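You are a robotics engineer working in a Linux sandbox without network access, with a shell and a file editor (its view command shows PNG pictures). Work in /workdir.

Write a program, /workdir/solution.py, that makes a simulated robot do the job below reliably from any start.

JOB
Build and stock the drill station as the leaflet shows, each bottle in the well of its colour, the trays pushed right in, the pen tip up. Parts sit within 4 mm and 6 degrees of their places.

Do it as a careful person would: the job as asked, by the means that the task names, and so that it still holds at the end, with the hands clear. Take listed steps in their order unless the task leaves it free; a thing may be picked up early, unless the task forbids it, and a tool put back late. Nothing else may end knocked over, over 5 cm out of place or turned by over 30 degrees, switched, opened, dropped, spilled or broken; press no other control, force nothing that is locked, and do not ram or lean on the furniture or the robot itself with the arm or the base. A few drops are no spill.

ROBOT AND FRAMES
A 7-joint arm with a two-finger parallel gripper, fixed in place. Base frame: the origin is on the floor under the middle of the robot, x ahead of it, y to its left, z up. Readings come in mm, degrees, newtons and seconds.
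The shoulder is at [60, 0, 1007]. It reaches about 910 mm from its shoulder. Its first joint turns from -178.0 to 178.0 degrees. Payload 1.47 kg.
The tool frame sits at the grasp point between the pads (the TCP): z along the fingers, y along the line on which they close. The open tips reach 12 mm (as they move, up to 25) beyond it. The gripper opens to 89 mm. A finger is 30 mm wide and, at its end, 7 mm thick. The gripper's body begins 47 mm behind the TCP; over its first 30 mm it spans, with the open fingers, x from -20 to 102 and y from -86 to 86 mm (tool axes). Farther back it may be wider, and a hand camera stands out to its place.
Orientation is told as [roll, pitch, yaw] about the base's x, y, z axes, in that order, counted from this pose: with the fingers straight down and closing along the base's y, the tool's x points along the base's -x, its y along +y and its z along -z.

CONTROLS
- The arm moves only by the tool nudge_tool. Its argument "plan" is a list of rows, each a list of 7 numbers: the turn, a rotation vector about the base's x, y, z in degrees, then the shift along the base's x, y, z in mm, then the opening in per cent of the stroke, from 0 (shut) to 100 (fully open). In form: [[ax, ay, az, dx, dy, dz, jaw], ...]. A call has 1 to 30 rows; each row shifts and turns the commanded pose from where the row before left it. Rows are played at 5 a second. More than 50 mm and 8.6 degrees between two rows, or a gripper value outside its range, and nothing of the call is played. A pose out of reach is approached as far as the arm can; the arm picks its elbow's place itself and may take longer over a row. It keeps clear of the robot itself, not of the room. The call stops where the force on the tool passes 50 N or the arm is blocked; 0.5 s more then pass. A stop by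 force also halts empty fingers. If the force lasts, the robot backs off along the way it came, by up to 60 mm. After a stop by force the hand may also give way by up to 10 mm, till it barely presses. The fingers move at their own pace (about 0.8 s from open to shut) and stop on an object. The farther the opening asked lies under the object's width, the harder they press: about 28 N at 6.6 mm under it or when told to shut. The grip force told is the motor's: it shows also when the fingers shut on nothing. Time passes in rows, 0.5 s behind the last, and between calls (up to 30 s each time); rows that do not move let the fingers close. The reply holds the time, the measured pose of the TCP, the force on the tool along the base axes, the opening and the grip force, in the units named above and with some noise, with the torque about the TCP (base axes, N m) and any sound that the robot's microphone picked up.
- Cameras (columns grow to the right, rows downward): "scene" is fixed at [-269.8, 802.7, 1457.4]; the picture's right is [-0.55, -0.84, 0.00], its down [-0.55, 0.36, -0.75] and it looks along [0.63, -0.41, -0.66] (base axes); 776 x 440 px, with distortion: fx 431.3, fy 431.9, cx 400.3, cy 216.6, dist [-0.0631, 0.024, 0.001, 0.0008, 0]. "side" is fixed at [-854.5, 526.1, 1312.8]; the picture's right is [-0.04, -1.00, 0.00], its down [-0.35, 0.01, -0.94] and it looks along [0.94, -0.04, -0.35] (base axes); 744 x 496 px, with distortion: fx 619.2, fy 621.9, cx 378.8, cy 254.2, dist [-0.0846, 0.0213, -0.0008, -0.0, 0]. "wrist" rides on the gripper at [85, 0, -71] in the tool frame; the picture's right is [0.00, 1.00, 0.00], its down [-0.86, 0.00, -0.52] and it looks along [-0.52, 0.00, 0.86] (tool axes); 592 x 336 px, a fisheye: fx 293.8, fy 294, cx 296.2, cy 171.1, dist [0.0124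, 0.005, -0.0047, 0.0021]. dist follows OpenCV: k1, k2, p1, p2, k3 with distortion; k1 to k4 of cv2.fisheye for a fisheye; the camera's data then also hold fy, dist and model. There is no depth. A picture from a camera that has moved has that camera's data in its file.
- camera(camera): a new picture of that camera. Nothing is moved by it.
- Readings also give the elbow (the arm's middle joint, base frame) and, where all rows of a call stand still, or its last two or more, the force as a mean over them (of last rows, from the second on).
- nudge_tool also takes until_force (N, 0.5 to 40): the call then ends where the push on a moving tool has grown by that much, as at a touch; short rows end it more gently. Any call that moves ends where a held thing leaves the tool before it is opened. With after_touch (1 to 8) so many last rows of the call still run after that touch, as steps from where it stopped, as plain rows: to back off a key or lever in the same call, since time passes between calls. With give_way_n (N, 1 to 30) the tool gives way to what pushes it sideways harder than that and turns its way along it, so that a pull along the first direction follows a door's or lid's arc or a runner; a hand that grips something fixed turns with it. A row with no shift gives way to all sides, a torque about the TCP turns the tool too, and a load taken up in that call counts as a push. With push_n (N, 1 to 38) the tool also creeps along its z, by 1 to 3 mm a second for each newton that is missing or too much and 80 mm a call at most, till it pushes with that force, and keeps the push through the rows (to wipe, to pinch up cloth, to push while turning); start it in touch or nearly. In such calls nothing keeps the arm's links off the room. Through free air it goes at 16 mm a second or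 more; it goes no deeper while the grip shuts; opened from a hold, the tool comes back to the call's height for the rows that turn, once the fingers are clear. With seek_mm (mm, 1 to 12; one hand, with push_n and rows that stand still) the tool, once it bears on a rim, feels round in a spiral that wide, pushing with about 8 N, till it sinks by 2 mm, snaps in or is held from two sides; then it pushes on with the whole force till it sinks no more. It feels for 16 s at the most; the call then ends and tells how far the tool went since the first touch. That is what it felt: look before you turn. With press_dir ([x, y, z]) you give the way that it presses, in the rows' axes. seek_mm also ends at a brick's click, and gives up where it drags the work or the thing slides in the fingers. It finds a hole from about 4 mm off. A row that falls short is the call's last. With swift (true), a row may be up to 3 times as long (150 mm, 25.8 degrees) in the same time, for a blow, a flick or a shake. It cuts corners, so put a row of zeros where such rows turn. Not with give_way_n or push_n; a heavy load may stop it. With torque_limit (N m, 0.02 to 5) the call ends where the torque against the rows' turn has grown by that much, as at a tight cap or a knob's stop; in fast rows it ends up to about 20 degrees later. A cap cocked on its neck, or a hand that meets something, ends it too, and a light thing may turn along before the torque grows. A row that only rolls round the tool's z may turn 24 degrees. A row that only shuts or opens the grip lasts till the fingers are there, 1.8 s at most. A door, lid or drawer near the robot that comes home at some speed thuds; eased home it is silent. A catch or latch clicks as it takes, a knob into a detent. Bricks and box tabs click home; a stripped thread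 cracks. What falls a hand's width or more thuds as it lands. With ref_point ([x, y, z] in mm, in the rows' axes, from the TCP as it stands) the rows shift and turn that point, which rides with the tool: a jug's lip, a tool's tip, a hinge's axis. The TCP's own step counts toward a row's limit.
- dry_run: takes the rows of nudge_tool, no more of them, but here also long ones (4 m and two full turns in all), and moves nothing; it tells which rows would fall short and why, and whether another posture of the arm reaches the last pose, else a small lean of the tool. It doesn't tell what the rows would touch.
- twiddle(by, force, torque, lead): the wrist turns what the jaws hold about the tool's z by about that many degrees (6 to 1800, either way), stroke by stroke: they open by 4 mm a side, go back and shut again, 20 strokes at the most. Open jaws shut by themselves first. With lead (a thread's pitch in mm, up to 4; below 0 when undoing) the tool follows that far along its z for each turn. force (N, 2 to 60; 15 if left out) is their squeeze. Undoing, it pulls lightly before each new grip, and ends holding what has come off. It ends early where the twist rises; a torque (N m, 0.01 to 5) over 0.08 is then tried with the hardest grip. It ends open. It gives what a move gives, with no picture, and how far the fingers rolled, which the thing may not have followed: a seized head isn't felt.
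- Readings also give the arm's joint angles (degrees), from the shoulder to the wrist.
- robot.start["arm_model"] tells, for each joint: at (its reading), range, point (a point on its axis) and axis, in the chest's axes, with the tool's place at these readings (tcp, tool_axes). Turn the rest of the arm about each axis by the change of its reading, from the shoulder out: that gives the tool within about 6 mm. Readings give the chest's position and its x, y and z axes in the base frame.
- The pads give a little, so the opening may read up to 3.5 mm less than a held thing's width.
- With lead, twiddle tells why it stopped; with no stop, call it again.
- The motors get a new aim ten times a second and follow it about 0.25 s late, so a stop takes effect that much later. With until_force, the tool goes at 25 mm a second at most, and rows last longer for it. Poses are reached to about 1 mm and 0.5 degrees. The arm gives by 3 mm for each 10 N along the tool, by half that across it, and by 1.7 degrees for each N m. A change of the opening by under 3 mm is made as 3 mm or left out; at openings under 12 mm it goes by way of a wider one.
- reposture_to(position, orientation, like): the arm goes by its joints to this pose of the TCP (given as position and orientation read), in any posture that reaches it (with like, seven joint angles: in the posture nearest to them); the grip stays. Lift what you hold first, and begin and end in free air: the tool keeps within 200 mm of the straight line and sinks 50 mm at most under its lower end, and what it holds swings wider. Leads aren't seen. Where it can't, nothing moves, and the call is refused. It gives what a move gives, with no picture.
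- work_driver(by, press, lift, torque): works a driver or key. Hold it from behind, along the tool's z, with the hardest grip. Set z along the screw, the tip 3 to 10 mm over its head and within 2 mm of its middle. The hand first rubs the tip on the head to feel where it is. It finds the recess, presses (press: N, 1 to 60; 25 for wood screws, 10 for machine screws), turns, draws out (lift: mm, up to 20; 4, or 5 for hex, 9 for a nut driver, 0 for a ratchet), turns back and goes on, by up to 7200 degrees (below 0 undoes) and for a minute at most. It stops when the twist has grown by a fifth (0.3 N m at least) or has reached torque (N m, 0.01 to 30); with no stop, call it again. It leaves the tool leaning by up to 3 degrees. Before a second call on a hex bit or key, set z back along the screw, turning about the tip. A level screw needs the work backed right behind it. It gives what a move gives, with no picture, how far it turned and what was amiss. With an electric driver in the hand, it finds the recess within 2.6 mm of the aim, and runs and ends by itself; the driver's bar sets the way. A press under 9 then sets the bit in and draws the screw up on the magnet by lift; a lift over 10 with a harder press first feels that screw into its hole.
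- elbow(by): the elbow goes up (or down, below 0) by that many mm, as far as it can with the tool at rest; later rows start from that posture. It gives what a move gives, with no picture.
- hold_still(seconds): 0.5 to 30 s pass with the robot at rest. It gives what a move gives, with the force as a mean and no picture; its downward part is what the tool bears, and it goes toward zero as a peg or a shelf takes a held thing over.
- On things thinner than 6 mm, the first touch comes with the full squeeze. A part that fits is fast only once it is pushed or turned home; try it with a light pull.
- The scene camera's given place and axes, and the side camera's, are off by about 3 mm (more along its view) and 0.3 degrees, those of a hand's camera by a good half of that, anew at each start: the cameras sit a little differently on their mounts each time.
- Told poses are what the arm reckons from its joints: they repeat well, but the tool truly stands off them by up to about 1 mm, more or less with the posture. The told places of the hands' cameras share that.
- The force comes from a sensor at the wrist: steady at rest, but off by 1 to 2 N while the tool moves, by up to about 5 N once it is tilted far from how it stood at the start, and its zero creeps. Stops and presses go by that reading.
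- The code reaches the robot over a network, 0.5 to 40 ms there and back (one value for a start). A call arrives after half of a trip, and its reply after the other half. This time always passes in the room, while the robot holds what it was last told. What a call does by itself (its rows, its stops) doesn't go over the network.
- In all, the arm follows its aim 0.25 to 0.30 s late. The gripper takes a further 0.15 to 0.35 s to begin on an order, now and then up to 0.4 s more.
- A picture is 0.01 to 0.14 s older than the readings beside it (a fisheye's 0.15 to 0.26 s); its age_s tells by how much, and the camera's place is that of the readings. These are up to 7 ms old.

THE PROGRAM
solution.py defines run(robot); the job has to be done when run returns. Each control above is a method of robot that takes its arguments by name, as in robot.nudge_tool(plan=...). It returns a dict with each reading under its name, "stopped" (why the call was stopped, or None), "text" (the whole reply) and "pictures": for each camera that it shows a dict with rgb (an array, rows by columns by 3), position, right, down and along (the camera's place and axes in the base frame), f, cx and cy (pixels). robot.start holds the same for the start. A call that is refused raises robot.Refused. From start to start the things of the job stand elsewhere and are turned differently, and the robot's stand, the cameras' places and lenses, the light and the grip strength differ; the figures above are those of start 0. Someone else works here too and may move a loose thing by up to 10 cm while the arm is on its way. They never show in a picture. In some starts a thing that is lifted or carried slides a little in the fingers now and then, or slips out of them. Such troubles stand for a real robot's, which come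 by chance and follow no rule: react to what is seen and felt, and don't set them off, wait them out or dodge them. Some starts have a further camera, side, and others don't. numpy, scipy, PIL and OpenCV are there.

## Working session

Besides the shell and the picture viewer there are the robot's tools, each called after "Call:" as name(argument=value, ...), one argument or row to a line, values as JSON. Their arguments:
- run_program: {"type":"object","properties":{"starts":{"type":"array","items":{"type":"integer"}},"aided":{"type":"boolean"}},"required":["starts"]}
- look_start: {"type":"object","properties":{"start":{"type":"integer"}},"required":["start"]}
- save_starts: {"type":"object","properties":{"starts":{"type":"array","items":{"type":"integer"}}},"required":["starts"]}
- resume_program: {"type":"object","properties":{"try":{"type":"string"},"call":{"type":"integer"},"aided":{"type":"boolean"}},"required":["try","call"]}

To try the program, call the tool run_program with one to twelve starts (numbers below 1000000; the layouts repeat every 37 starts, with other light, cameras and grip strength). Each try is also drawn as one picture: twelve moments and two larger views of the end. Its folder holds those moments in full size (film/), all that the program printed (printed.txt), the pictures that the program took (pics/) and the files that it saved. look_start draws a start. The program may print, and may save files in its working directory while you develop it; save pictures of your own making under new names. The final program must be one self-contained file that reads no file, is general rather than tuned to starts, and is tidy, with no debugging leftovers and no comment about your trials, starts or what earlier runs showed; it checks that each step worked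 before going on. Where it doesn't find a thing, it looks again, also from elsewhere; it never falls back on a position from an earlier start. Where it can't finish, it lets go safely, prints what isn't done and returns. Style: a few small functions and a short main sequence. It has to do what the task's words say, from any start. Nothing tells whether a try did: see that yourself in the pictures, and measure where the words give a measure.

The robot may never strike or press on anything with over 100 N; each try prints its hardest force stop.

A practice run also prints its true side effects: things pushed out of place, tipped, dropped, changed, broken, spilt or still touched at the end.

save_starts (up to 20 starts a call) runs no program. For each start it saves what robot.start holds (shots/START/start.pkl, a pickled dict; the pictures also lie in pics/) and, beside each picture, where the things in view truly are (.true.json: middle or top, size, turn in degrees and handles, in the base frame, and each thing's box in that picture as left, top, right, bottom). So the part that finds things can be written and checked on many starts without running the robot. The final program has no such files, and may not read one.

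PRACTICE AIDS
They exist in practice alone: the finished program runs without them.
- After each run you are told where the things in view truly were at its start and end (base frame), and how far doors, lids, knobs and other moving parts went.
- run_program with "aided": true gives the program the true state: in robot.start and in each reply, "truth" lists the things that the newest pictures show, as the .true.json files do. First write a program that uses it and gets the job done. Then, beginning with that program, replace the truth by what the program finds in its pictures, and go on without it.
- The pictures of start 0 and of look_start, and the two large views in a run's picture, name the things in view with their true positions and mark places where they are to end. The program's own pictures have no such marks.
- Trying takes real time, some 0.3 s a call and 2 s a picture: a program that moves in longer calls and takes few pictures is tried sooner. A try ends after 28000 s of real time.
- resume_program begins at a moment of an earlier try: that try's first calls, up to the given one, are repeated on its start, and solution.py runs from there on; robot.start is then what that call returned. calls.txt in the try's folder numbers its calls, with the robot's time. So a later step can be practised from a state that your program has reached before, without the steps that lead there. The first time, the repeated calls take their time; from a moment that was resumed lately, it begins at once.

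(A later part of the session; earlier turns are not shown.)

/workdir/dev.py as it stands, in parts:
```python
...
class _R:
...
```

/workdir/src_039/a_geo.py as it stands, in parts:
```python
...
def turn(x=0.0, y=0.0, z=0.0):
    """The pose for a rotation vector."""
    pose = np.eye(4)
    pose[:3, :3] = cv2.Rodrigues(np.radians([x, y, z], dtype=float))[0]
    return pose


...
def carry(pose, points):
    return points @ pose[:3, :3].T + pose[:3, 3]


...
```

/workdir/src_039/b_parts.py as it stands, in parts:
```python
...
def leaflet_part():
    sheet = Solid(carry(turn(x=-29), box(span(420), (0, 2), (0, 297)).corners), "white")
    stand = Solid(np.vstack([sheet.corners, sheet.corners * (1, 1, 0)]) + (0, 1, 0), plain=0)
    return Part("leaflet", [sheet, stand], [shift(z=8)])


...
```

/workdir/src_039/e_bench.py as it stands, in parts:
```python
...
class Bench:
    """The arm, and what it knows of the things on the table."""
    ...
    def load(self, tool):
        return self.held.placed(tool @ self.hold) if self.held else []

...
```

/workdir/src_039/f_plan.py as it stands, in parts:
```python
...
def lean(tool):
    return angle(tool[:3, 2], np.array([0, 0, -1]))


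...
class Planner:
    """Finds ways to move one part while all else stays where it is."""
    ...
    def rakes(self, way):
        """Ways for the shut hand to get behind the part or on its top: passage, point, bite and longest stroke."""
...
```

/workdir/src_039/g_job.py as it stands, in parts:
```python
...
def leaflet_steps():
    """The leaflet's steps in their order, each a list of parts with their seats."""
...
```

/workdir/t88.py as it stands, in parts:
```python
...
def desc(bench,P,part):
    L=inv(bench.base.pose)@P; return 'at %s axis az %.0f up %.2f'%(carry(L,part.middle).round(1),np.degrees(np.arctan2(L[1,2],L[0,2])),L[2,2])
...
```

```bash
cd /workdir && cat src/g_job.py
```

```text
# ---------------------------------------------------------------- handling

TIPPING = 30.0      # a tray that stands out less than this lies safely on its rails
PROBES = np.vstack([(0, 0), circle(1.3, count=6), circle(2.6, count=6)[:, ::-1]])
STRAYS = np.vstack([circle(5, count=8), circle(10, count=8), circle(15, count=12)])     # how a part may be off


def pinpoint(bench, part):
    """Measures the part's place from close by, unless the camera of a leaning hand looks past it."""
    view, scene, middle = bench.snap(), bench.scene(part), carry(part.pose, part.middle)
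    if Trace(view, part, part.pose, scene, 1).plain.sum() > 20:
        pose, score = settle(part, part.pose, [view], scene, (5, 5, 1), 0.15)
        if score < CONFIRMED or norm((carry(pose, part.middle) - middle)[:2]) > 6:
            part.mirages.append(middle)
            raise Setback(f"the {part.name} is not where it was")
        part.pose = pose


def take(bench, part, plan):
    """Goes over the part, makes sure of its place, grips it and lifts it."""
    arm, grip, way = bench.arm, plan.grip, plan.taking
    arm.grip(way.opening)
    bench.travel(way.hover, plan.start)
    for height in (32, 6):
        pinpoint(bench, part)
        tool = part.pose @ grip.tool
        arm.align(shift(z=arm.aim[2, 3] - tool[2, 3]) @ tool)
        if arm.glide(shift(z=height) @ tool, 4, until_force=5):
            raise Fumbled(f"the fingers met something at the {part.name}")
    if arm.glide(tool, 1, until_force=3) and arm.tool[2, 3] - tool[2, 3] > 4:
        raise Fumbled(f"the fingers met something at the {part.name}")
    arm.grip(0)
    if not -4.5 < arm.opening - grip.width < 2:
        raise Fumbled(f"the fingers missed the {part.name}")
    astray = carry(inv(arm.tool), tool[:3, 3]) * (1, 0, 1)
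    bench.held, bench.hold = part, shift(*astray) @ inv(grip.tool)
    bench.check(arm.advance(20 * UP, 3))
    bench.check(arm.glide(shift(z=way.rise) @ tool))


def rake(bench, part):
    """Draws a part that the fingers cannot get round into the open, with their tips behind it or on its top."""
    arm, (way, bite, stroke) = bench.arm, Planner(bench, part).raking()
    bench.travel(way.hover, way.postures[0][1])
    arm.grip(0)
    arm.align(way.hover)
    if not arm.glide(shift(z=10) @ way.tool, 5, until_force=4) and arm.advance(-26 * UP, 1, until_force=3):
        arm.advance(-bite * UP)
        if arm.advance(stroke, 2, until_force=2.5 if bite < 0 else 5):
            part.snags.append(unit(stroke))
    arm.advance(way.rise * UP, 10)
    part.lose(carry(part.pose, part.middle) + stroke)


def regauge(bench, view):
    """Measures how the part sits in the fingers; it may have slid or swivelled between the pads."""
    arm, part, scene = bench.arm, bench.held, bench.scene()
    tips, expected = arm.tool @ shift(z=tip_reach(arm.opening) - 6), arm.tool @ bench.hold
    pads = hand_at(arm.tool, arm.opening - 2)[:4]

    def tried(slide):
        pose, score = fit(part, tips @ slide @ inv(tips) @ expected, [view], scene, (3, 1, 3, 0.5, 4, 1.5), tips)
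        offset, rotation = difference(tips, pose @ inv(expected) @ tips)
        if clearance(part.placed(pose), pads) > 1:      # the fingers would not be holding it
            return pose, -1.0
        if part.hollow:     # the edge of its floor is easily taken for its rim
            return pose, score - norm(offset) / 50 - norm(rotation) / 200 - 0.3 * overspill(part, pose, view)
        return pose, score - norm(offset / (50, 50, 50 if offset[2] > 0 else 250)) - norm(rotation) / 100

    pose, merit = tried(np.eye(4))
    slides = [] if part.hollow else [shift(*-drop * tips[2, :3] * (1, 0, 1)) for drop in range(3, 22, 3)]
    if merit < 0.7:
        slides += [turn(y=sign * swivel) for swivel in (3.5, 7, 10, 14, 22) for sign in (-1, 1)]
        slides += [shift(x, 0, z) for x, z in STRAYS]
    pose, _ = max([(pose, max(merit + (0.03 if part.hollow else 0.07), 0.3)), *map(tried, slides)], key=score_of)
    if agreement(part, pose, [view], scene) > CONFIRMED:
        bench.hold = inv(arm.tool) @ pose


def line_up(bench, plan):
    """Takes a picture of the held part and the base; returns the lane, or raises if the plan no longer fits."""
    view, middle = bench.snap(), bench.base.pose[:3, 3]
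    bench.check_load()
    regauge(bench, view)
    if plan.seat.final and not track_base(bench, [view]):
        track_base(bench, bench.look(middle, 330) + bench.look(middle, 330, 30, 35), lost=True)
        raise Setback("the base is not where it was")
    offset, rotation = difference(plan.grip.tool, inv(bench.hold))
    if norm(offset) > 4.5 or norm(rotation) > 4:
        raise Setback(f"the {bench.held.name} has shifted in the fingers")
    return Lane(bench, plan)


class Lane:
    """The hand's last straight way, on which it brings a part into its seat."""

    def __init__(self, bench, plan):
        self.arm, self.seat, self.axes = bench.arm, plan.seat, bench.base.pose[:3, :3]
        self.home, self.out = bench.base.pose @ plan.goal @ inv(bench.hold), self.axes @ plan.seat.way_out
        self.idle = self.arm.force      # what the sensor reads while the hand touches nothing

    def at(self, distance, aside=(0, 0)):
        return shift(*self.axes @ (self.seat.short_by(distance) + (*aside, 0))) @ self.home

    def to_go(self):
        return (self.arm.tool[:3, 3] - self.home[:3, 3]) @ self.out

    def press(self, distance, stride, force):
        """Goes on from where the hand is till so much is left to go; tells whether a touch stopped it."""
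        return self.arm.advance((distance - self.to_go()) * self.out, stride, until_force=force)

    def ease(self):
        """Gives way a little to what pushes the part across the lane."""
        push = self.arm.force - self.idle
        across = push - (push @ self.out) * self.out
        if norm(across) > 0.8:
            self.arm.advance(unit(across))

    def enter(self):
        """Goes to the lane's mouth: over it first, then down."""
        mouth = self.at(self.seat.depth + 8)
        return (self.arm.glide(shift(z=self.arm.aim[2, 3] - mouth[2, 3]) @ mouth)
                or self.arm.glide(mouth, 5, until_force=6))

    def lower_in(self):
        """Lowers the part into its hole; where it bears on the rim, tries again a little to each side."""
        arm, depth = self.arm, self.seat.depth
        for aside in PROBES:
            arm.align(self.at(depth + 3, aside))
            if not (self.press(depth - 4.5, 0.7, 3) and self.press(depth - 4.5, 0.7, 3)):
                if self.press(-3, 1, 5) and self.to_go() > 2.5:
                    self.press(-3, 1, 8)
                return self.to_go() < depth / 2
            if arm.opening < 2.5:
                break
        return False

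    def slide_in(self):
        """Slides the part most of the way in over its rails, and lowers it onto them."""
        arm, depth = self.arm, self.seat.depth
        for aside in (0, -1, 1, -2, 2):
            arm.align(self.at(depth + 4, (aside, 0)))
            if not (self.press(depth - 10, 1, 3) and self.press(depth - 10, 1, 3)) or arm.opening < 2.5:
                break
        for stride, force in ((4, 3), (2, 3), (2, 4), (2, 5), (2, 5)):
            if 15 < self.to_go() < depth - 6 and self.press(10, stride, force):
                self.ease()
        if self.to_go() < TIPPING:
            arm.advance(-(self.seat.ride + 2) * UP, 0.5, until_force=2)
        return self.to_go() < TIPPING

    def sound(self):
        """Feels for the rim beside the hole; tells how much lower the part hangs than it was thought to."""
        self.arm.align(self.at(self.seat.depth + 28, (4, 4)))
        return self.to_go() - self.seat.depth if self.press(self.seat.depth - 6, 1, 3) else 0.0

    def push_home(self, end):
        """Pushes a tray right in with a corner of the shut fingers, till its handle ends at this point."""
        arm, room = self.arm, min(self.to_go(), TIPPING) + 14
        corners = carry(self.at(0), np.array([(x, 0, tip_reach(0)) for x in span(30)]))
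        self.home = shift(*end - min(corners, key=self.out.dot)) @ self.home
        arm.advance((room - self.to_go()) * self.out, 8)
        arm.grip(0)
        if arm.opening > 2.5:
            return arm.grip(arm.opening + 10)
        if not arm.glide(self.at(room - 4), 2, until_force=3):
            arm.align(arm.aim)
            if not (self.press(1, 1.5, 4) and self.press(1, 1.5, 4)):
                arm.align(self.at(0))

    def leave(self, rise):
        self.arm.advance(25 * self.out, 8)
        self.arm.advance(self.out * (60, 60, 0) + max(rise - 25 * self.out[2], 0) * UP)


def insert(bench, plan):
    """Brings the held part from over its seat into it; returns the lane by which the hand went."""
    arm, seat = bench.arm, plan.seat
    lane = line_up(bench, plan)
    stopped = lane.enter()
    bench.check(lane.to_go() > seat.depth + 28 and stopped)
    if not seat.depth:
        lane.press(-12, 1, 3)
        return lane
    if not stopped:
        lane = line_up(bench, plan)
        if lane.slide_in() if seat.ride else lane.lower_in():
            return lane
    arm.advance((seat.depth + 8 + 20 * (not seat.ride) - lane.to_go()) * lane.out, 5)
    bench.check_load()
    if not seat.ride:
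        sag = lane.sound()
        bench.hold = inv(arm.tool) @ shift(z=-sag) @ arm.tool @ bench.hold
    raise Setback(f"the {bench.held.name} does not go in")


def deliver(bench, plan):
    """Carries the held part to the plan's seat, puts it in and lets go."""
    arm, part, seat = bench.arm, bench.held, plan.seat
    bench.travel(plan.placing.hover, plan.end)
    lane = insert(bench, plan)
    bench.check_load()
    part.pose, bench.held = arm.tool @ bench.hold, None
    arm.grip(plan.placing.opening)
    if seat.ride:
        part.pose = bench.base.pose @ plan.goal
        lane.push_home(carry(part.pose, HANDLE_END))
    lane.leave(plan.placing.rise)
    if seat.final:
        bench.fitted.append(part)
    else:
        part.lose()


def push_again(bench, plan):
    """Comes back to a tray that still stands out."""
    lane = Lane(bench, plan)
    bench.arm.grip(0)
    bench.travel(plan.placing.hover, plan.end)
    bench.check(lane.enter())
    lane.push_home(carry(bench.base.pose @ plan.goal, HANDLE_END))
    lane.leave(plan.placing.rise)


def sighted(bench, part, seat, views):
    """Looks for the part in its seat, short of it, and on the rim round it; tells whether it is there."""
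    goal, enough = seat_near(bench.base.pose, part, seat), 0.7 if seat.ride else max(seat.proof, 0.5)
    rim = [] if seat.ride else [(x, y, seat.depth) for x, y in STRAYS]
    for offsets, reaches in ((np.outer((0, 6, 12), seat.way_out), NARROW), (rim, WIDE)):
        guesses = [shift(*bench.base.pose[:3, :3] @ offset) @ goal for offset in offsets]
        pose, score = best_fit(part, guesses, views, bench.scene(part), (3, 3, 2, 2, 2, 3), enough, reaches)
        if score > seat.proof:
            part.pose = pose
            return True
    return False


def confirm(bench, part, seat):
    """The part's misfit, or None, by a look from where the hand is and, if that leaves a doubt, from elsewhere."""
    off = None
    for how in (None, (230, 0, 40), (230, 120, 25), (230, -120, 25)):
        if off is None or off > 0.8:
            views = bench.look(carry(part.pose, part.middle), *how) if how else [bench.snap()]
            if views:
                track_base(bench, views)
                off = misfit(bench.base.pose, part, seat) if sighted(bench, part, seat, views) else off
    return off


def recover(bench, part):
    """After a setback, brings the hand into free air; a part that it does not hold has to be looked for."""
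    arm = bench.arm
    if bench.held and arm.opening < 2.5:
        bench.held = None
        part.lose(arm.tool[:3, 3])
    elif not bench.held and part.pose is not None and part not in bench.fitted:
        part.lose()
    if not bench.held:
        arm.grip(max(arm.jaw, arm.opening + 10))
    arm.advance(max(bench.table[2, 3] + 190 - arm.tool[2, 3], 0) * UP, 10)


def seated(bench, part, plan):
    """Checks a part that was just put in; one that is off its seat or found elsewhere has to be taken again."""
    off, put = confirm(bench, part, plan.seat), part.pose
    if plan.seat.ride and off is not None and off > 0.8:
        push_again(bench, plan)
        off = confirm(bench, part, plan.seat)
        if off is not None and off > 1.3:
            bench.doubtful.append(part)
            return True
    if off is None and not find_again(bench, part.lose()):
        bench.doubtful.append(part)
        part.pose = put
    elif misfit(bench.base.pose, part, plan.seat) > 1.3:
        bench.fitted.remove(part)
    return part in bench.fitted


def assemble(bench, part, seat, may_wait):
    """Brings one part into its seat, trying again after a setback; tells whether it is there.

    A part that may wait is left alone if it is hemmed in.
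    """
    fumbles, retries, bench.barred = 0, 0, []
    for _ in range(30):
        try:
            if part in bench.fitted:
                if seated(bench, part, plan):
                    return True
            elif bench.held:
                deliver(bench, plan := Planner(bench, part).onward(bench.hold, [plan.seat] if retries < 5 else []))
            elif part.pose is None and not find_again(bench, part):
                return False
            elif fumbles < 2 and (plan := Planner(bench, part).move(seat)):
                retries = 0
                take(bench, part, plan)
                deliver(bench, plan)
            elif may_wait:
                return False
            else:
                fumbles, bench.barred = 0, []
                rake(bench, part)
        except Setback as setback:
            print(setback)
            fumbles, retries = fumbles + isinstance(setback, Fumbled), retries + 1
            recover(bench, part)
            if part in bench.fitted and retries > 3:
                break
    if part not in bench.fitted:
        raise Setback(f"giving up at the {part.name}")
    bench.doubtful.append(part)
    return True


def put_down(bench):
    """Lets go of what the hand still holds: at a free place, or else straight below."""
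    try:
        deliver(bench, Planner(bench, bench.held).onward(bench.hold, []))
    except Setback:
        bench.arm.advance(-400 * UP, 10, until_force=4)
        bench.arm.grip(bench.arm.opening + 15)
        bench.arm.advance(100 * UP)


def leaflet_steps():
    """The leaflet's steps in their order, each a list of parts with their seats."""
    bottles = [(bottle_part(colour), Seat(shift(*well, -WELL_DEPTH), WELL_DEPTH)) for colour, well in WELLS.items()]
    sides = [(side_part("left side"), Seat(shift(-SIDE_X, TOWER_Y), TAB)),
             (side_part("right side"), Seat(shift(SIDE_X, TOWER_Y) @ turn(z=180), TAB))]
    back = back_part(), Seat(shift(0, BACK_Y), TAB)
    roof = roof_part(), Seat(shift(0, TOWER_Y, TOWER_HEIGHT), 8)
    trays = [(tray_part(colour), Seat(shift(0, BACK_Y - 4, top), 97, (0, -1, 0), 3, proof=0.33))
             for colour, top in RAIL_TOPS.items()]
    pen = pen_part(), Seat(shift(*PEN_HOLE, -2.5), TAB, proof=SEEN)
    pot = pot_part(), Seat(shift(0, TOWER_Y, TOWER_HEIGHT + 8), 12)
    return [bottles, sides] + [[single] for single in (back, roof, *trays, pen, pot)]


def build(bench, steps):
    """Does the steps in order. Within one, a part that is hemmed in or not found waits for the others."""
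    for step in steps:
        waiting = [(part, seat) for part, seat in step if not assemble(bench, part, seat, may_wait=len(step) > 1)]
        for part, seat in waiting:
            if not assemble(bench, part, seat, may_wait=False):
                raise Setback(f"giving up at the {part.name}")
    bench.arm.advance(60 * UP)


def report(bench, parts):
    missing = [part.name for part in parts if part not in bench.fitted]
    unsure = [f"{part.name} (put in, but not seen in its seat)" for part in bench.fitted if part in bench.doubtful]
    print("not done:", ", ".join(missing + unsure) or "nothing")


def run(robot):
    bench, steps = Bench(robot), leaflet_steps()
    parts = [part for step in steps for part, _ in step]
    try:
        survey(bench, parts)
        build(bench, steps)
    except (Setback, robot.Refused) as setback:
        print(setback)
        if bench.held:
            put_down(bench)
    report(bench, parts)
```

```bash
cd /workdir && cat src/b_parts.py; cat t88.py; cat mk_r1019.py
```

```text
# ---------------------------------------------------------------- the kit
# The station's frame lies in the middle of the base's top face: x runs along
# the base, y from the open front of the tower to its back.

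BASE_HEIGHT, MAT, WELL_DEPTH, TAB = 22.0, 6.0, 16.0, 13.0
WELLS = {"red": (-121, 2), "orange": (-76, 2), "yellow": (76, 2), "green": (121, 2),
         "teal": (-121, -43), "blue": (-76, -43), "purple": (76, -43), "pink": (121, -43)}
TOWER_Y, SIDE_X, BACK_Y, TOWER_HEIGHT = -8.0, 33.0, 45.0, 93.5
RAIL_TOPS = {"blue": 10.0, "pink": 31.0, "yellow": 52.0, "teal": 73.0}
PEN_HOLE = (98, 44)
HANDLE_END = np.array([0, -119.5, 4.5])     # in a tray's frame
DOWN = np.diag([-1.0, 1.0, -1.0, 1.0])      # the tool's pose at zero orientation


@dataclass(eq=False)
class Grip:
    tool: np.ndarray    # the tool's pose in the part's frame
    width: float
    cost: float = 0.0


@dataclass(eq=False)
class Part:
    name: str
    solids: list                                # its main body comes first
    rests: list                                 # the ways it can stand or lie, the right way up first
    marks: list = field(default_factory=list)   # holes and rims: seen, but no obstacle
    period: int = 360                           # it looks the same after this turn about its z; 0 if round
    grips: list = field(default_factory=list)
    slots: tuple = ()                           # where along the rack it may stand
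    pose: np.ndarray = None                     # None while it is not known
    last_seen: np.ndarray = None                # the point near which it was lost
    berth: np.ndarray = None                    # its pose in the rack when it was first seen
    mirages: list = field(default_factory=list)     # points where a close look did not bear it out
    snags: list = field(default_factory=list)       # directions in which it stuck when it was drawn along

    def lose(self, near=None):
        self.pose, self.last_seen = None, carry(self.pose, self.middle) if near is None else near
        return self

    @property
    def corners(self):
        return np.vstack([piece.corners for piece in self.solids + self.marks])

    @property
    def middle(self):
        return (self.corners.min(0) + self.corners.max(0)) / 2

    @property
    def hollow(self):
        return any(mark.window for mark in self.marks)

    @property
    def lidded(self):
        """Whether a patch of colour is all that tells its top from its bottom."""
        return not self.period and any(mark.colour for mark in self.marks)

    @property
    def racked(self):
        return self.berth is not None and norm(carry(self.pose, self.middle) - carry(self.berth, self.middle)) < 6

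    def overturned(self, pose):
        return pose @ shift(*self.middle) @ turn(y=180) @ shift(*-self.middle)

    def swung(self, pose, degrees):
        centre = carry(pose, self.solids[0].centre if self.period else self.middle)
        return shift(*centre) @ turn(z=degrees) @ shift(*-centre) @ pose

    def dragged(self, point, stroke):
        """Its pose once this point of it has been drawn along by the stroke; the rest swings in behind."""
        pose, step, drag = self.pose, stroke / 8, 0.3 * self.solids[0].radius ** 2
        for at in point + np.arange(8)[:, None] * step:
            lever = (at - carry(pose, self.middle)) * (1, 1, 0)
            swing = np.degrees(np.cross(lever, step)[2] / (lever @ lever + drag))
            pose = shift(*at + step) @ turn(z=swing) @ shift(*-at) @ pose
        return pose

    def resting(self, pose, height=0.0):
        """The part turned as in this pose, its middle over the origin and its lowest point at the height."""
        return shift(*-carry(pose, self.middle)[:2], height - carry(pose, self.corners)[:, 2].min()) @ pose

    def tumbles(self):
        """The ways it can lie after a fall: on other things, or leaning on them."""
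        leaning = [self.resting(turn(y=tilt) @ turn(z=spin), height)
                   for tilt in range(22, 170, 22) for height in (3, 22)
                   for spin in np.arange(0, self.period or 1, 28 / sine(tilt))]
        return [self.resting(rest, height) for rest in self.rests for height in (12, 24, 40, 56)] + leaning

    def jolts(self):
        """The ways it can stand after falling back on the rack."""
        tilts = np.vstack([(0, 0), circle(11, count=4), circle(24, count=4)])
        return [self.berth @ shift(z=z) @ turn(*tilt) for z in (6, 14) for tilt in tilts if self.berth is not None]

    def placed(self, pose=None):
        return [(solid, self.pose if pose is None else pose) for solid in self.solids]


def tip_reach(opening):
    """How far the finger tips stand beyond the TCP."""
    return np.sqrt(55 ** 2 - (opening / 2 - 9.035) ** 2) - 30.04


def pinches(frame, width, tilt, depth=0.0, aside=0.0, cost=0.0):
    """Grips that close along the frame's y, tilted about it, with the camera on either side.

    The tips reach depth beyond the frame's origin and stand aside along their own edge.
    """
    fingers = frame @ turn(y=tilt) @ shift(aside, 0, tip_reach(width) - depth)
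    return [Grip(fingers @ turn(z=spin) @ DOWN, width, cost) for spin in (0, 180)]


def all_round(z, width, tilt, **how):
    return [grip for spin in range(0, 360 if tilt else 180, 15)
            for grip in pinches(shift(z=z) @ turn(z=spin), width, tilt, **how)]


def sine(degrees):
    return abs(np.sin(np.radians(degrees)))


def base_part():
    marks = [prism(circle(19.1, *at), film(0), colour) for colour, at in WELLS.items()]
    marks += [prism(circle(14.3, *at), film(0)) for at in WELLS.values()]
    marks += [box(span(8.3, x), span(70.5, TOWER_Y), film(0)) for x in (-SIDE_X, SIDE_X)]
    marks += [box(span(40.5), span(6.35, BACK_Y), film(0)), prism(circle(4.6, *PEN_HOLE), film(0))]
    return Part("base", [box(span(286), span(130), (-BASE_HEIGHT, 0))], [shift(z=BASE_HEIGHT)], marks)


def rack_part():
    return Part("rack", [box(span(230), span(90), (MAT - BASE_HEIGHT, 0), "wood")], [shift(z=BASE_HEIGHT)], period=180)


def leaflet_part():
    sheet = Solid(carry(turn(x=-29), box(span(420), (0, 2), (0, 297)).corners), "white")
    stand = Solid(np.vstack([sheet.corners, sheet.corners * (1, 1, 0)]) + (0, 1, 0), plain=0)
    return Part("leaflet", [sheet, stand], [shift(z=8)])


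def bottle_part(colour):
    solids = [turned([(11.8, 1), (11.8, 35.5)], colour, plain=0.25), turned([(14.3, 39.3), (14.3, 50.4)], colour)]
    glass = turned([(13.3, 0), (13.3, 39.3)], plain=0.15)
    grips = [grip for tilt, z, depth in ((0, 36, 0), (15, 36, 0), (30, 36, 0), (45, 36, 0), (55, 37, 3), (70, 38, 6),
                                         (90, 40, 6), (110, 46, 5), (130, 50, 1))
             for grip in all_round(z, 28.6, tilt, depth=depth)]
    grips += [grip for spin in range(0, 360, 15) for aside in (-6, 0, 6)
              for grip in pinches(shift(z=25.4) @ turn(z=spin) @ turn(x=90), 50.7, 0, 2, aside, cost=3)]
    rests = [shift(z=MAT - 1), shift(z=14) @ turn(y=90), shift(z=53) @ turn(y=180)]
    return Part(colour + " bottle", solids, rests, [glass], 0, grips)


def side_part(name):
    solids = [box(span(8), span(96), (0, TOWER_HEIGHT), "wood"),
              box(span(8), span(49.6), (TOWER_HEIGHT, TOWER_HEIGHT + 8), "wood"),
              box(span(8), span(70), (-TAB, 0), "wood")]
    solids += [box((4, 10), span(96), (top - 2.5, top), "dark") for top in RAIL_TOPS.values()]
    grips = [grip for tilt in range(-40, 41, 10)
             for grip in pinches(shift(z=78 + 15 * sine(tilt)) @ turn(z=90), 8, tilt)]
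    grips += [grip for end, z, tilt in product((-1, 1), (20, 41, 62), range(40, 141, 25))
              for grip in pinches(shift(3, 36 * end, z) @ turn(z=90), 14, end * tilt, cost=12)]
    grips += [grip for end, (tilt, z) in product((-1, 1), ((15, 96.5), (35, 99.3), (45, 101.2), (55, 104)))
              for grip in pinches(shift(-2.5 * end, 0, z), 49.6, end * tilt, aside=15 * end, cost=12)]
    grips += [grip for end, (tilt, z) in product((-1, 1), ((145, -5.8), (135, -7.7), (125, -10.5)))
              for grip in pinches(shift(-2.5 * end, 0, z), 70, end * tilt, aside=-15 * end, cost=14)]
    grips += [grip for end in (-1, 1) for grip in pinches(shift(0, 0, -16.5), 70, 90 * end, 2.5, cost=14)]
    rests = [shift(z=BASE_HEIGHT), shift(z=6) @ turn(y=-90), shift(z=12) @ turn(y=90)]
    return Part(name, solids, rests, grips=grips, slots=(30, 90))


def back_part():
    solids = [box(span(56), span(6), (0, 92), "wood"), box(span(40), span(6), (-TAB, 0), "wood")]
    grips = [grip for tilt in range(-40, 41, 10) for grip in pinches(shift(z=77 + 10 * sine(tilt)), 6, tilt)]
    grips += [grip for end, z, tilt in product((-1, 1), (20, 60), range(60, 151, 30))
              for grip in pinches(shift(16 * end, 0, z), 6, end * tilt, cost=12)]
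    flat = chain(product((45, 75), (35, 45, 55, 70, 90)), product((17, 47), (110, 125, 140)))
    grips += [grip for end, (z, tilt) in product((-1, 1), flat)
              for grip in pinches(shift(0, -1.7 * end, z) @ turn(z=90), 56, end * tilt,
                                  aside=15 * end * np.sign(90 - tilt), cost=12)]
    return Part("back", solids, [shift(z=BASE_HEIGHT), shift(z=5) @ turn(x=90)], period=180, grips=grips, slots=(40,))


def roof_part():
    solids = [box(span(94), span(100), (0, 8), "wood"), turned([(22, 8), (22, 20)])]
    marks = [box(span(9.4, x), span(51.6), film(8)) for x in (-SIDE_X, SIDE_X)] + [prism(circle(17.4), film(20))]
    grips = all_round(10.5, 44, 0) + all_round(13, 44, 20, aside=-7, cost=1)
    return Part("roof", solids, [shift(z=MAT)], marks, 180, grips)


def tray_part(colour):
    """Its frame lies under the middle of its far end."""
    outer, inner = ([(side * x, y) for x, y in half for side in (-1, 1)] for half in (
        [(28, -96), (28, -4.7), (23.3, 0)], [(25, -93), (25, -6), (22, -3)]))
    solids = [prism(outer, (0, 11), colour), box(span(13.8), (HANDLE_END[1], -96), (0, 10.7), colour)]
    grips = [grip for tilt, y in ((0, -128), (15, -127), (15, -130), (25, -121), (32, -118), (40, -117))
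             for grip in pinches(shift(0, y, 1.5) @ turn(z=-90), 13.8, tilt, aside=-15)]
    grips += [grip for tilt in (-15, -30) for grip in pinches(shift(0, -99, 1.5) @ turn(z=-90), 13.8, tilt, aside=15)]
    grips += [grip for tilt in (-25, 0, 25)
              for grip in pinches(shift(0, -52, 7) @ turn(z=90), 56, tilt, aside=-tilt / 4, cost=1)]
    grips += [grip for end, (z, tilt, aside) in product((-1, 1), ((1.5, 45, -15), (9.5, 135, 15), (9.5, 165, 15)))
              for grip in pinches(shift(0, -55, z) @ turn(z=90), 56, end * tilt, aside=end * aside, cost=5)]
    rests = [shift(z=MAT - 1), turn(x=-90)]         # one that fell on its back is turned over by way of its far end
    floor = Solid(prism(inner, film(1.8)).corners, window=prism(inner, (9.5, 11.3)))
    return Part(colour + " tray", solids, rests, [prism(inner, film(11)), floor], grips=grips)


def pen_part():
    solids = [turned([(5.1, 37), (6.6, 40.3), (6.6, 66.5), (5.1, 73)], "dark"),
              turned([(4.6, -10.5), (4.6, 37)], "orange"),
              turned([(5.1, 73), (1.4, 90.5)], "orange"), turned([(0.9, 90.5), (0.9, 98)])]
    grips = [grip for tilt in (0, 15, 30, 45) for grip in all_round(46, 13.4, tilt)]
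    grips += [grip for z, tilt, aside in ((48, 35, 9.5), (48, 45, 8.6), (48, 55, 7.2),
                                          (58, 110, -4), (58, 125, -7.2), (58, 135, -8.6), (58, 145, -9.5))
              for grip in all_round(z, 13.4, tilt, aside=aside, cost=4)]
    grips += [grip for z, width in ((5, 9.2), (22, 9.2), (53, 13.4))
              for grip in all_round(z, width, 90, depth=3.5, cost=4)]
    return Part("pen", solids, [shift(z=BASE_HEIGHT), shift(z=8) @ turn(y=90)], period=0, grips=grips, slots=(100,))


def pot_part():
    grips = all_round(15, 32.4, 0) + all_round(17, 32.4, 20, aside=-8, cost=1)
    grips += [grip for z, tilt in ((12, 0), (12, 20), (12, 45), (15, 55), (12, 90), (9, 125))
              for grip in all_round(z, 32.4, tilt, cost=1)]
    return Part("wax pot", [turned([(16.2, 0), (16.2, 23.7)])], [shift(z=MAT - 1), shift(z=19) @ turn(y=90)],
                [prism(circle(11.9), film(23.7), "wax")], 0, grips)


from t72 import *
import dev
def world(run,b,rack,upto):
    C=Clean(run,b); s=int(run.split('start')[1])
    bench=Bench(dev._R(s%37)); B=bench.base.pose=C.base.pose; bench.rack.pose=shift(*rack[:2],762)@turn(z=rack[2])
    steps=sum(leaflet_steps(),[]); k=[p.name for p,_ in steps].index(upto)
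    for p,st in steps[:k]: p.pose=B@st.pose
    leaf=leaflet_part(); bench.things=[bench.base]
    fixed=[]
    for f in glob.glob(C.d+'/pics/000_s*.png'):
        c=json.load(open(f[:-3]+'json')); c['rgb']=cv2.imread(f)[...,::-1].copy(); c.setdefault('model','opencv'); c.setdefault('f',c.get('fx')); v=View(c); v.correct(np.eye(4),colour_cast(bench.base,[v])); fixed.append(v)
    bench.search(leaf,fixed+[C.view(i)[0] for i in C.ids[1:5]],bench.table@shift(0,280),(450,200),cell=6.0)
    bench.fitted=[p for p,_ in steps[:k]]; bench.things=[bench.base,leaf,bench.rack]+[p for p,_ in steps]
    return C,bench,leaf,*steps[k]
def desc(bench,P,part):
    L=inv(bench.base.pose)@P; return 'at %s axis az %.0f up %.2f'%(carry(L,part.middle).round(1),np.degrees(np.arctan2(L[1,2],L[0,2])),L[2,2])
if __name__=='__main__':
    C,bench,leaf,pen,seat=world('039_start1035',(497,429,-46),(745.6,254.2,-44),'pen'); B=bench.base.pose
    print('leaf',(inv(B)@leaf.pose).round(2)[:3])
    V=[C.view(i)[0] for i in (969,972,975)]; pen.last_seen=carry(bench.table,np.array([100,100,0]))
    bench.search(pen,V,bench.table@shift(100,100),(150,150)); print(desc(bench,pen.pose,pen),agreement(pen,pen.pose,V,bench.scene(pen)),'gap to leaf',clearance(pen.placed(),leaf.placed()),'dist',norm((carry(pen.pose,pen.middle)-bench.arm.shoulder)[:2]))
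    pickle.dump(dict(base=B,mount=C.mount,bal=C.bal,rack=bench.rack.pose,leaf=leaf.pose,pen=pen.pose),open('c1035.pkl','wb'))
    pl=Planner(bench,pen); print('takings',len(list(pl.takings(pen.pose))))
    S=sorted(pl.strokes(),key=first_of); print(len(S))
    for s in S[:6]+S[-2:]: print(round(s[0],1),'tip',carry(inv(B)@s[2].tool,np.array([0,0,tip_reach(0)])).round(1),'lean',round(lean(s[2].tool)),'y',(inv(B)@s[2].tool)[:3,1].round(2),'bite',s[3],(B[:3,:3].T@s[4]).round(0),any(pl.takings(s[1])))
    r=pl.raking(); print('chosen',carry(inv(B)@r[0].tool,np.array([0,0,tip_reach(0)])).round(1),lean(r[0].tool),r[1],(B[:3,:3].T@r[2]).round(0))
    ims=[cv2.resize(overlay(v,[(pen,pen.pose),(leaf,leaf.pose)],3,(),None),None,fx=1,fy=1) for v in V[1:2]]
    cv2.imwrite('a.png',ims[0][200:620,500:1400,::-1])
import pickle,base64,zlib
from util import load
c=pickle.load(open('c1019.pkl','rb')); s0=load(1019%37)
st=dict(c,model={k:s0[k] for k in('arm_model','chest position')})
open('r.py','w').write(f'''
import base64, zlib, types
def _run(robot):
    st = pickle.loads(zlib.decompress(base64.b64decode({base64.b64encode(zlib.compress(pickle.dumps(st)))!r})))
    for k, v in st["model"].items(): robot.start.setdefault(k, v)
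    bench, steps = Bench(robot), sum(leaflet_steps(), [])
    bench.things += [p for p, _ in steps] + [bench.rack, leaflet_part()]
    bench.base.pose, bench.rack.pose = st["base"], st["rack"]
    for p, seat in steps: p.pose = bench.base.pose @ seat.pose
    bench.arm.jaw = bench.arm.opening
    bench.mount, bench.balance = st["mount"], st["bal"]
    bench.fitted = [p for p, _ in steps[:-1]]
    pot, seat = steps[-1]
    pot.lose(bench.arm.tool[:3, 3])
    print("assemble:", assemble(bench, pot, seat, False))
    bench.arm.advance(60 * UP)
    report(bench, [p for p, _ in steps])
''')
```

```bash
cd /workdir && cat > t89.py <<'E'
from t88 import *
c=pickle.load(open('c1035.pkl','rb'))
bench=Bench(dev._R(1035%37)); B=bench.base.pose=c['base']; bench.rack.pose=c['rack']
steps=sum(leaflet_steps(),[]); k=[p.name for p,_ in steps].index('pen')
for p,st in steps[:k]: p.pose=B@st.pose
leaf=leaflet_part(); leaf.pose=c['leaf']; bench.fitted=[p for p,_ in steps[:k]]; bench.things=[bench.base,leaf,bench.rack]+[p for p,_ in steps]
pen,seat=steps[k]; pen.pose=c['pen']
if __name__=='__main__':
    print((inv(B)@leaf.pose).round(2)); print(desc(bench,pen.pose,pen)); print('shoulder in station',carry(inv(B),bench.arm.shoulder).round(0), 'rack',(inv(B)@bench.rack.pose)[:3,3])
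    pl=Planner(bench,pen)
    for h in range(0,360,30):
        way=turn(z=h)[:3,0]; L=list(pl.rakes(way))
        print(h,(B[:3,:3].T@way).round(2),len(L),[(round(lean(p.tool)),b,carry(inv(B),pt).round(0).tolist()) for p,pt,b,l in L][:4])
E
time python t89.py; cat src/d_arm.py
```

```text
[[ 1.0000e+00  5.0000e-02  0.0000e+00  5.8300e+01]
 [-5.0000e-02  1.0000e+00 -0.0000e+00  1.4954e+02]
 [-0.0000e+00  0.0000e+00  1.0000e+00 -1.2860e+01]
 [ 0.0000e+00  0.0000e+00  0.0000e+00  1.0000e+00]]
at [106.1 141.8 -15.4] axis az 178 up -0.00
shoulder in station [   2. -612.  246.] rack [298.54497838  55.92435886   1.21960407]
0 [ 0.7   0.72 -0.  ] 7 [(20, -1.5, [120.0, 121.0, -20.0]), (20, -1.5, [105.0, 106.0, -20.0]), (20, -1.5, [120.0, 121.0, -20.0]), (20, 1.2, [96.0, 139.0, -7.0])]
30 [ 0.25  0.97 -0.  ] 7 [(20, -1.5, [134.0, 120.0, -20.0]), (20, -1.5, [131.0, 109.0, -20.0]), (20, -1.5, [134.0, 120.0, -20.0]), (20, 1.2, [98.0, 138.0, -8.0])]
60 [-0.27  0.96  0.  ] 5 [(20, -1.5, [145.0, 117.0, -20.0]), (20, -1.5, [148.0, 107.0, -20.0]), (20, -1.5, [145.0, 117.0, -20.0]), (20, 1.2, [101.0, 132.0, -9.0])]
90 [-0.72  0.7   0.  ] 5 [(20, -1.5, [163.0, 117.0, -20.0]), (20, -1.5, [173.0, 107.0, -20.0]), (20, -1.5, [163.0, 117.0, -20.0]), (20, 1.2, [106.0, 135.0, -8.0])]
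120 [-0.97  0.25  0.  ] 4 [(20, -1.5, [192.0, 127.0, -20.0]), (20, -1.5, [192.0, 127.0, -20.0]), (20, -1.5, [179.0, 116.0, -20.0]), (20, -1.5, [179.0, 116.0, -20.0])]
150 [-0.96 -0.27  0.  ] 0 []
180 [-0.7  -0.72  0.  ] 0 []
210 [-0.25 -0.97  0.  ] 0 []
240 [ 0.27 -0.96 -0.  ] 0 []
270 [ 0.72 -0.7  -0.  ] 0 []
300 [ 0.97 -0.25 -0.  ] 0 []
330 [ 0.96  0.27 -0.  ] 2 [(20, 1.2, [89.0, 139.0, -7.0]), (20, 1.2, [89.0, 139.0, -7.0])]
# ---------------------------------------------------------------- the arm

STROKE = 89.0
CAMERA = np.array([85.0, 0.0, -71.0])
GAZE = unit(np.array([-0.4, 0.0, 0.92]))    # the middle of what the fingers leave free of the picture
LINK = box(span(96), span(96), span(96))
MARGINS = (9, 9, 9, 2, 9, 9, 9)             # how far each joint is to keep from the ends of its range


@lru_cache(maxsize=None)
def hand_solids(opening):
    """The fingers (six solids), the gripper's body, the camera and the wrist in the tool frame."""
    pad, tip = opening / 2, tip_reach(opening)
    profiles = [[(0, 0), (7, 0), (7, -10), (0, -10)], [(0, -10), (7, -10), (13, -16), (13, -36), (0, -36)],
                [(0, -36), (14, -36), (48, -62), (48, -76), (0, -76)]]
    fingers = [Solid([(x, side * (pad + y), tip + z) for y, z in profile for x in span(30)])
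               for profile in profiles for side in (-1, 1)]
    body = Solid([(x * half, y, z) for half, z in ((25, -44), (40, -100), (43, -250))
                  for x, y in product((-1, 1), span(100))])
    camera = Solid(carry(shift(96, 0, -82) @ turn(y=-31), box(span(44), span(46), span(44)).corners))
    return fingers + [body, box((-60, -30), span(40), (-125, -73)), box((24, 90), span(36), (-105, -60)), camera]


def hand_at(tool, opening):
    return [(solid, tool) for solid in hand_solids(round(min(max(opening, 0), STROKE)))]


class Arm:
    """The robot's controls, its last readings and its kinematics."""

    def __init__(self, robot):
        model, chest = robot.start["arm_model"], np.array(robot.start["chest position"])
        self.robot, self.jaw = robot, STROKE
        self.zero, self.limits = np.array(model["at"]), np.array(model["range"])
        self.pivots, self.axes = np.array(model["point"]) + chest, unit(np.array(model["axis"]))
        self.end = shift(*(model["tcp"] + chest))
        self.end[:3, :3] = Rotation.from_matrix(np.transpose(model["tool_axes"])).as_matrix()
        self.shoulder = self.pivots[1]
        self.note(robot.start)

    def note(self, reply, aim=None):
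        """Takes in a reply; aim is the pose that the call was to end at."""
        self.tool = shift(*reply["position"])
        self.tool[:3, :3] = Rotation.from_euler("xyz", reply["orientation"], degrees=True).as_matrix() @ DOWN[:3, :3]
        self.joints, self.force = np.array(reply["joint angles"]), np.array(reply["force"])
        self.opening = reply["gripper_width"]
        stopped = reply.get("stopped")
        arrived = aim is not None and not stopped and norm(aim[:3, 3] - self.tool[:3, 3]) < 8
        self.aim = aim if arrived else self.tool
        return stopped

    def forward(self, joints):
        """The tool's pose, and a point on each joint's axis and its direction."""
        moved, pivots, axes = np.eye(4), [], []
        for pivot, axis, degrees in zip(self.pivots, self.axes, joints - self.zero):
            pivots.append(carry(moved, pivot))
            axes.append(moved[:3, :3] @ axis)
            link = turn(*axis * degrees)
            link[:3, 3] = pivot - link[:3, :3] @ pivot
            moved = moved @ link
        return moved @ self.end, np.array(pivots), np.array(axes)

    def bearing(self, point):
        return np.degrees(np.arctan2(*(point - self.shoulder)[1::-1]))

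    def roll(self, tool):
        """About where the last joint stands at this pose when the elbow is up."""
        upright = turn(z=-self.bearing(tool[:3, 3])) @ tool
        return -np.degrees(np.arctan2(upright[1, 0] + upright[0, 1], upright[0, 0] - upright[1, 1]))

    def postures(self, tool):
        """First guesses for solve: the elbow up with the wrist straight, or flipped over either way."""
        roll = self.roll(tool)
        wrists = [(0, 55, roll)] + [(flip, -30, (roll - flip + 180) % 360 - 180) for flip in (140, -140)]
        wrists += [(0, 55, -np.sign(roll) * 170)] * bool(abs(roll) > 160)
        return [np.array([self.bearing(tool[:3, 3]), 15, 0, 110, *wrist]) for wrist in wrists]

    def within_reach(self, tool):
        return norm(carry(tool, np.array([0, 0, -247])) - self.shoulder) < 715

    def follow(self, tools, joints):
        """The postures in which the arm passes through these poses, or None."""
        track = [joints]
        for tool in tools:
            track.append(self.solve(tool, track[-1]))
            if track[-1] is None:
                return None
        return track[1:]

    def solve(self, tool, joints):
        """Joint angles for a pose near the given ones, well within the arm's ranges and reach, or None."""
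        low, high = self.limits.T
        for count in range(40):
            now, pivots, axes = self.forward(joints)
            offset, rotation = difference(now, tool)
            error = np.r_[offset / 300, np.radians(rotation)]
            slopes = np.vstack([np.cross(axes, now[:3, 3] - pivots).T / 300, axes.T])
            relief = np.radians(np.clip(joints, low + 32, high - 32) - joints) * (count < 25)
            step = relief + slopes.T @ np.linalg.solve(slopes @ slopes.T + 1e-4 * np.eye(6), error - slopes @ relief)
            if abs(error).max() < 1e-3 and abs(step).max() < 0.01:
                if abs(joints[0] - self.bearing(pivots[5])) > 90:   # the same posture, the shoulder turned round
                    joints = np.r_[joints[0] % 360 - 180, -joints[1], joints[2] % 360 - 180, joints[3:]]
                easy = norm(pivots[5] - self.shoulder) < 640 and pivots[3, 2] > self.shoulder[2]
                return joints if easy and (np.minimum(joints - low, high - joints) > MARGINS).all() else None
            joints = joints + np.degrees(step) * min(1, 0.4 / abs(step).max())
        return None

    def strain(self, joints):
        """A cost that grows as the arm nears the ends of its ranges and of its reach, or stretches its wrist."""
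        slack = np.minimum(joints - self.limits[:, 0], self.limits[:, 1] - joints)
        reach = norm(self.forward(joints)[1][5] - self.shoulder)
        shortfalls = np.r_[45 - slack, reach - 590, 18 - abs(joints[5])]
        return shortfalls.clip(0).sum() / 10 + abs(joints[4]) / 100

    def links(self, joints):
        pivots = self.forward(joints)[1]
        return [(LINK, shift(*(pivots[5] + share * (pivots[3] - pivots[5])))) for share in (0, 0.3)]

    def craned(self, joints, share):
        """The posture, drawn by a share towards the one in which the arm stands high."""
        crane = np.r_[self.bearing(self.forward(joints)[1][5]), -5, 0, 80, joints[4:]]
        return joints + share * (crane - joints)

    def shifted(self, joints, share, offset):
        moved = self.solve(shift(*share * offset) @ self.forward(joints)[0], joints)
        return self.craned(joints, share) if moved is None else moved

    def detours(self, start, end, haven):
        """Lists of postures to pass between two others: none at first, then ever higher ones, then nearer the haven."""
        def lifted(joints, share):
            return self.shifted(joints, share, 200 * UP)

        def sheltered(joints, share):
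            return self.shifted(joints, share, haven - self.forward(joints)[0][:3, 3])

        yield []
        for kinds in ((lifted, self.craned), (sheltered,)):
            for share, changed in product((0.15, 0.3, 0.5, 0.75, 1), kinds):
                yield [changed((start + end) / 2, share)]
                yield [changed(start, share), changed(end, share)]

    def swing(self, joints, tool=None, halvings=4):
        """Goes by the joints to a posture. A step that the robot refuses is made in halves, a short one straight."""
        tool = self.forward(joints)[0] if tool is None else tool
        orientation = Rotation.from_matrix((tool @ DOWN)[:3, :3]).as_euler("xyz", degrees=True)
        try:
            return self.note(self.robot.reposture_to(position=tool[:3, 3].tolist(), orientation=orientation.tolist(),
                                                     like=joints.tolist()), tool)
        except self.robot.Refused:
            if abs(joints - self.joints).max() < 12:
                return self.glide(tool)
            if not halvings:
                raise Barred("the robot finds no way to a posture") from None
            return self.swing((self.joints + joints) / 2, None, halvings - 1) or self.swing(joints, tool, halvings - 1)

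    def nudge(self, count, aim, offset=(0, 0, 0), rotation=(0, 0, 0), **options):
        row = [*np.divide(rotation, count).tolist(), *np.divide(offset, count).tolist(), 100 * self.jaw / STROKE]
        return self.note(self.robot.nudge_tool(plan=[row] * count, **options), aim)

    def glide(self, tool, stride=25.0, **options):
        """Goes straight to a pose, stride mm a row; tells why it stopped short, if it did."""
        offset, rotation = difference(self.aim, tool)
        count = min(int(max(norm(offset) / stride, norm(rotation) / 6)) + 1, 30)
        return self.nudge(count, tool, offset, rotation, **options)

    def advance(self, offset, stride=25.0, **options):
        return self.glide(shift(*offset) @ self.aim, stride, **options)

    def rest(self):
        """Waits till the arm stands still."""
        for _ in range(6):
            before = self.tool
            self.nudge(1, self.aim)
            if norm(self.tool[:3, 3] - before[:3, 3]) < 0.5:
                return

    def align(self, tool):
        """Goes to a pose and works off what the joints fall short of it."""
        self.glide(tool)
        if norm(self.tool[:3, 3] - tool[:3, 3]) > 1.5:
            self.rest()
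        for _ in range(3):
            offset, rotation = difference(self.tool, self.aim)
            if norm(offset) > 0.6:
                self.nudge(1, self.aim, 0.7 * offset, 0.5 * rotation)

    def grip(self, opening):
        self.jaw = min(opening, STROKE)
        self.nudge(1, self.aim)


real	0m4.860s
user	0m5.033s
sys	0m0.024s
```

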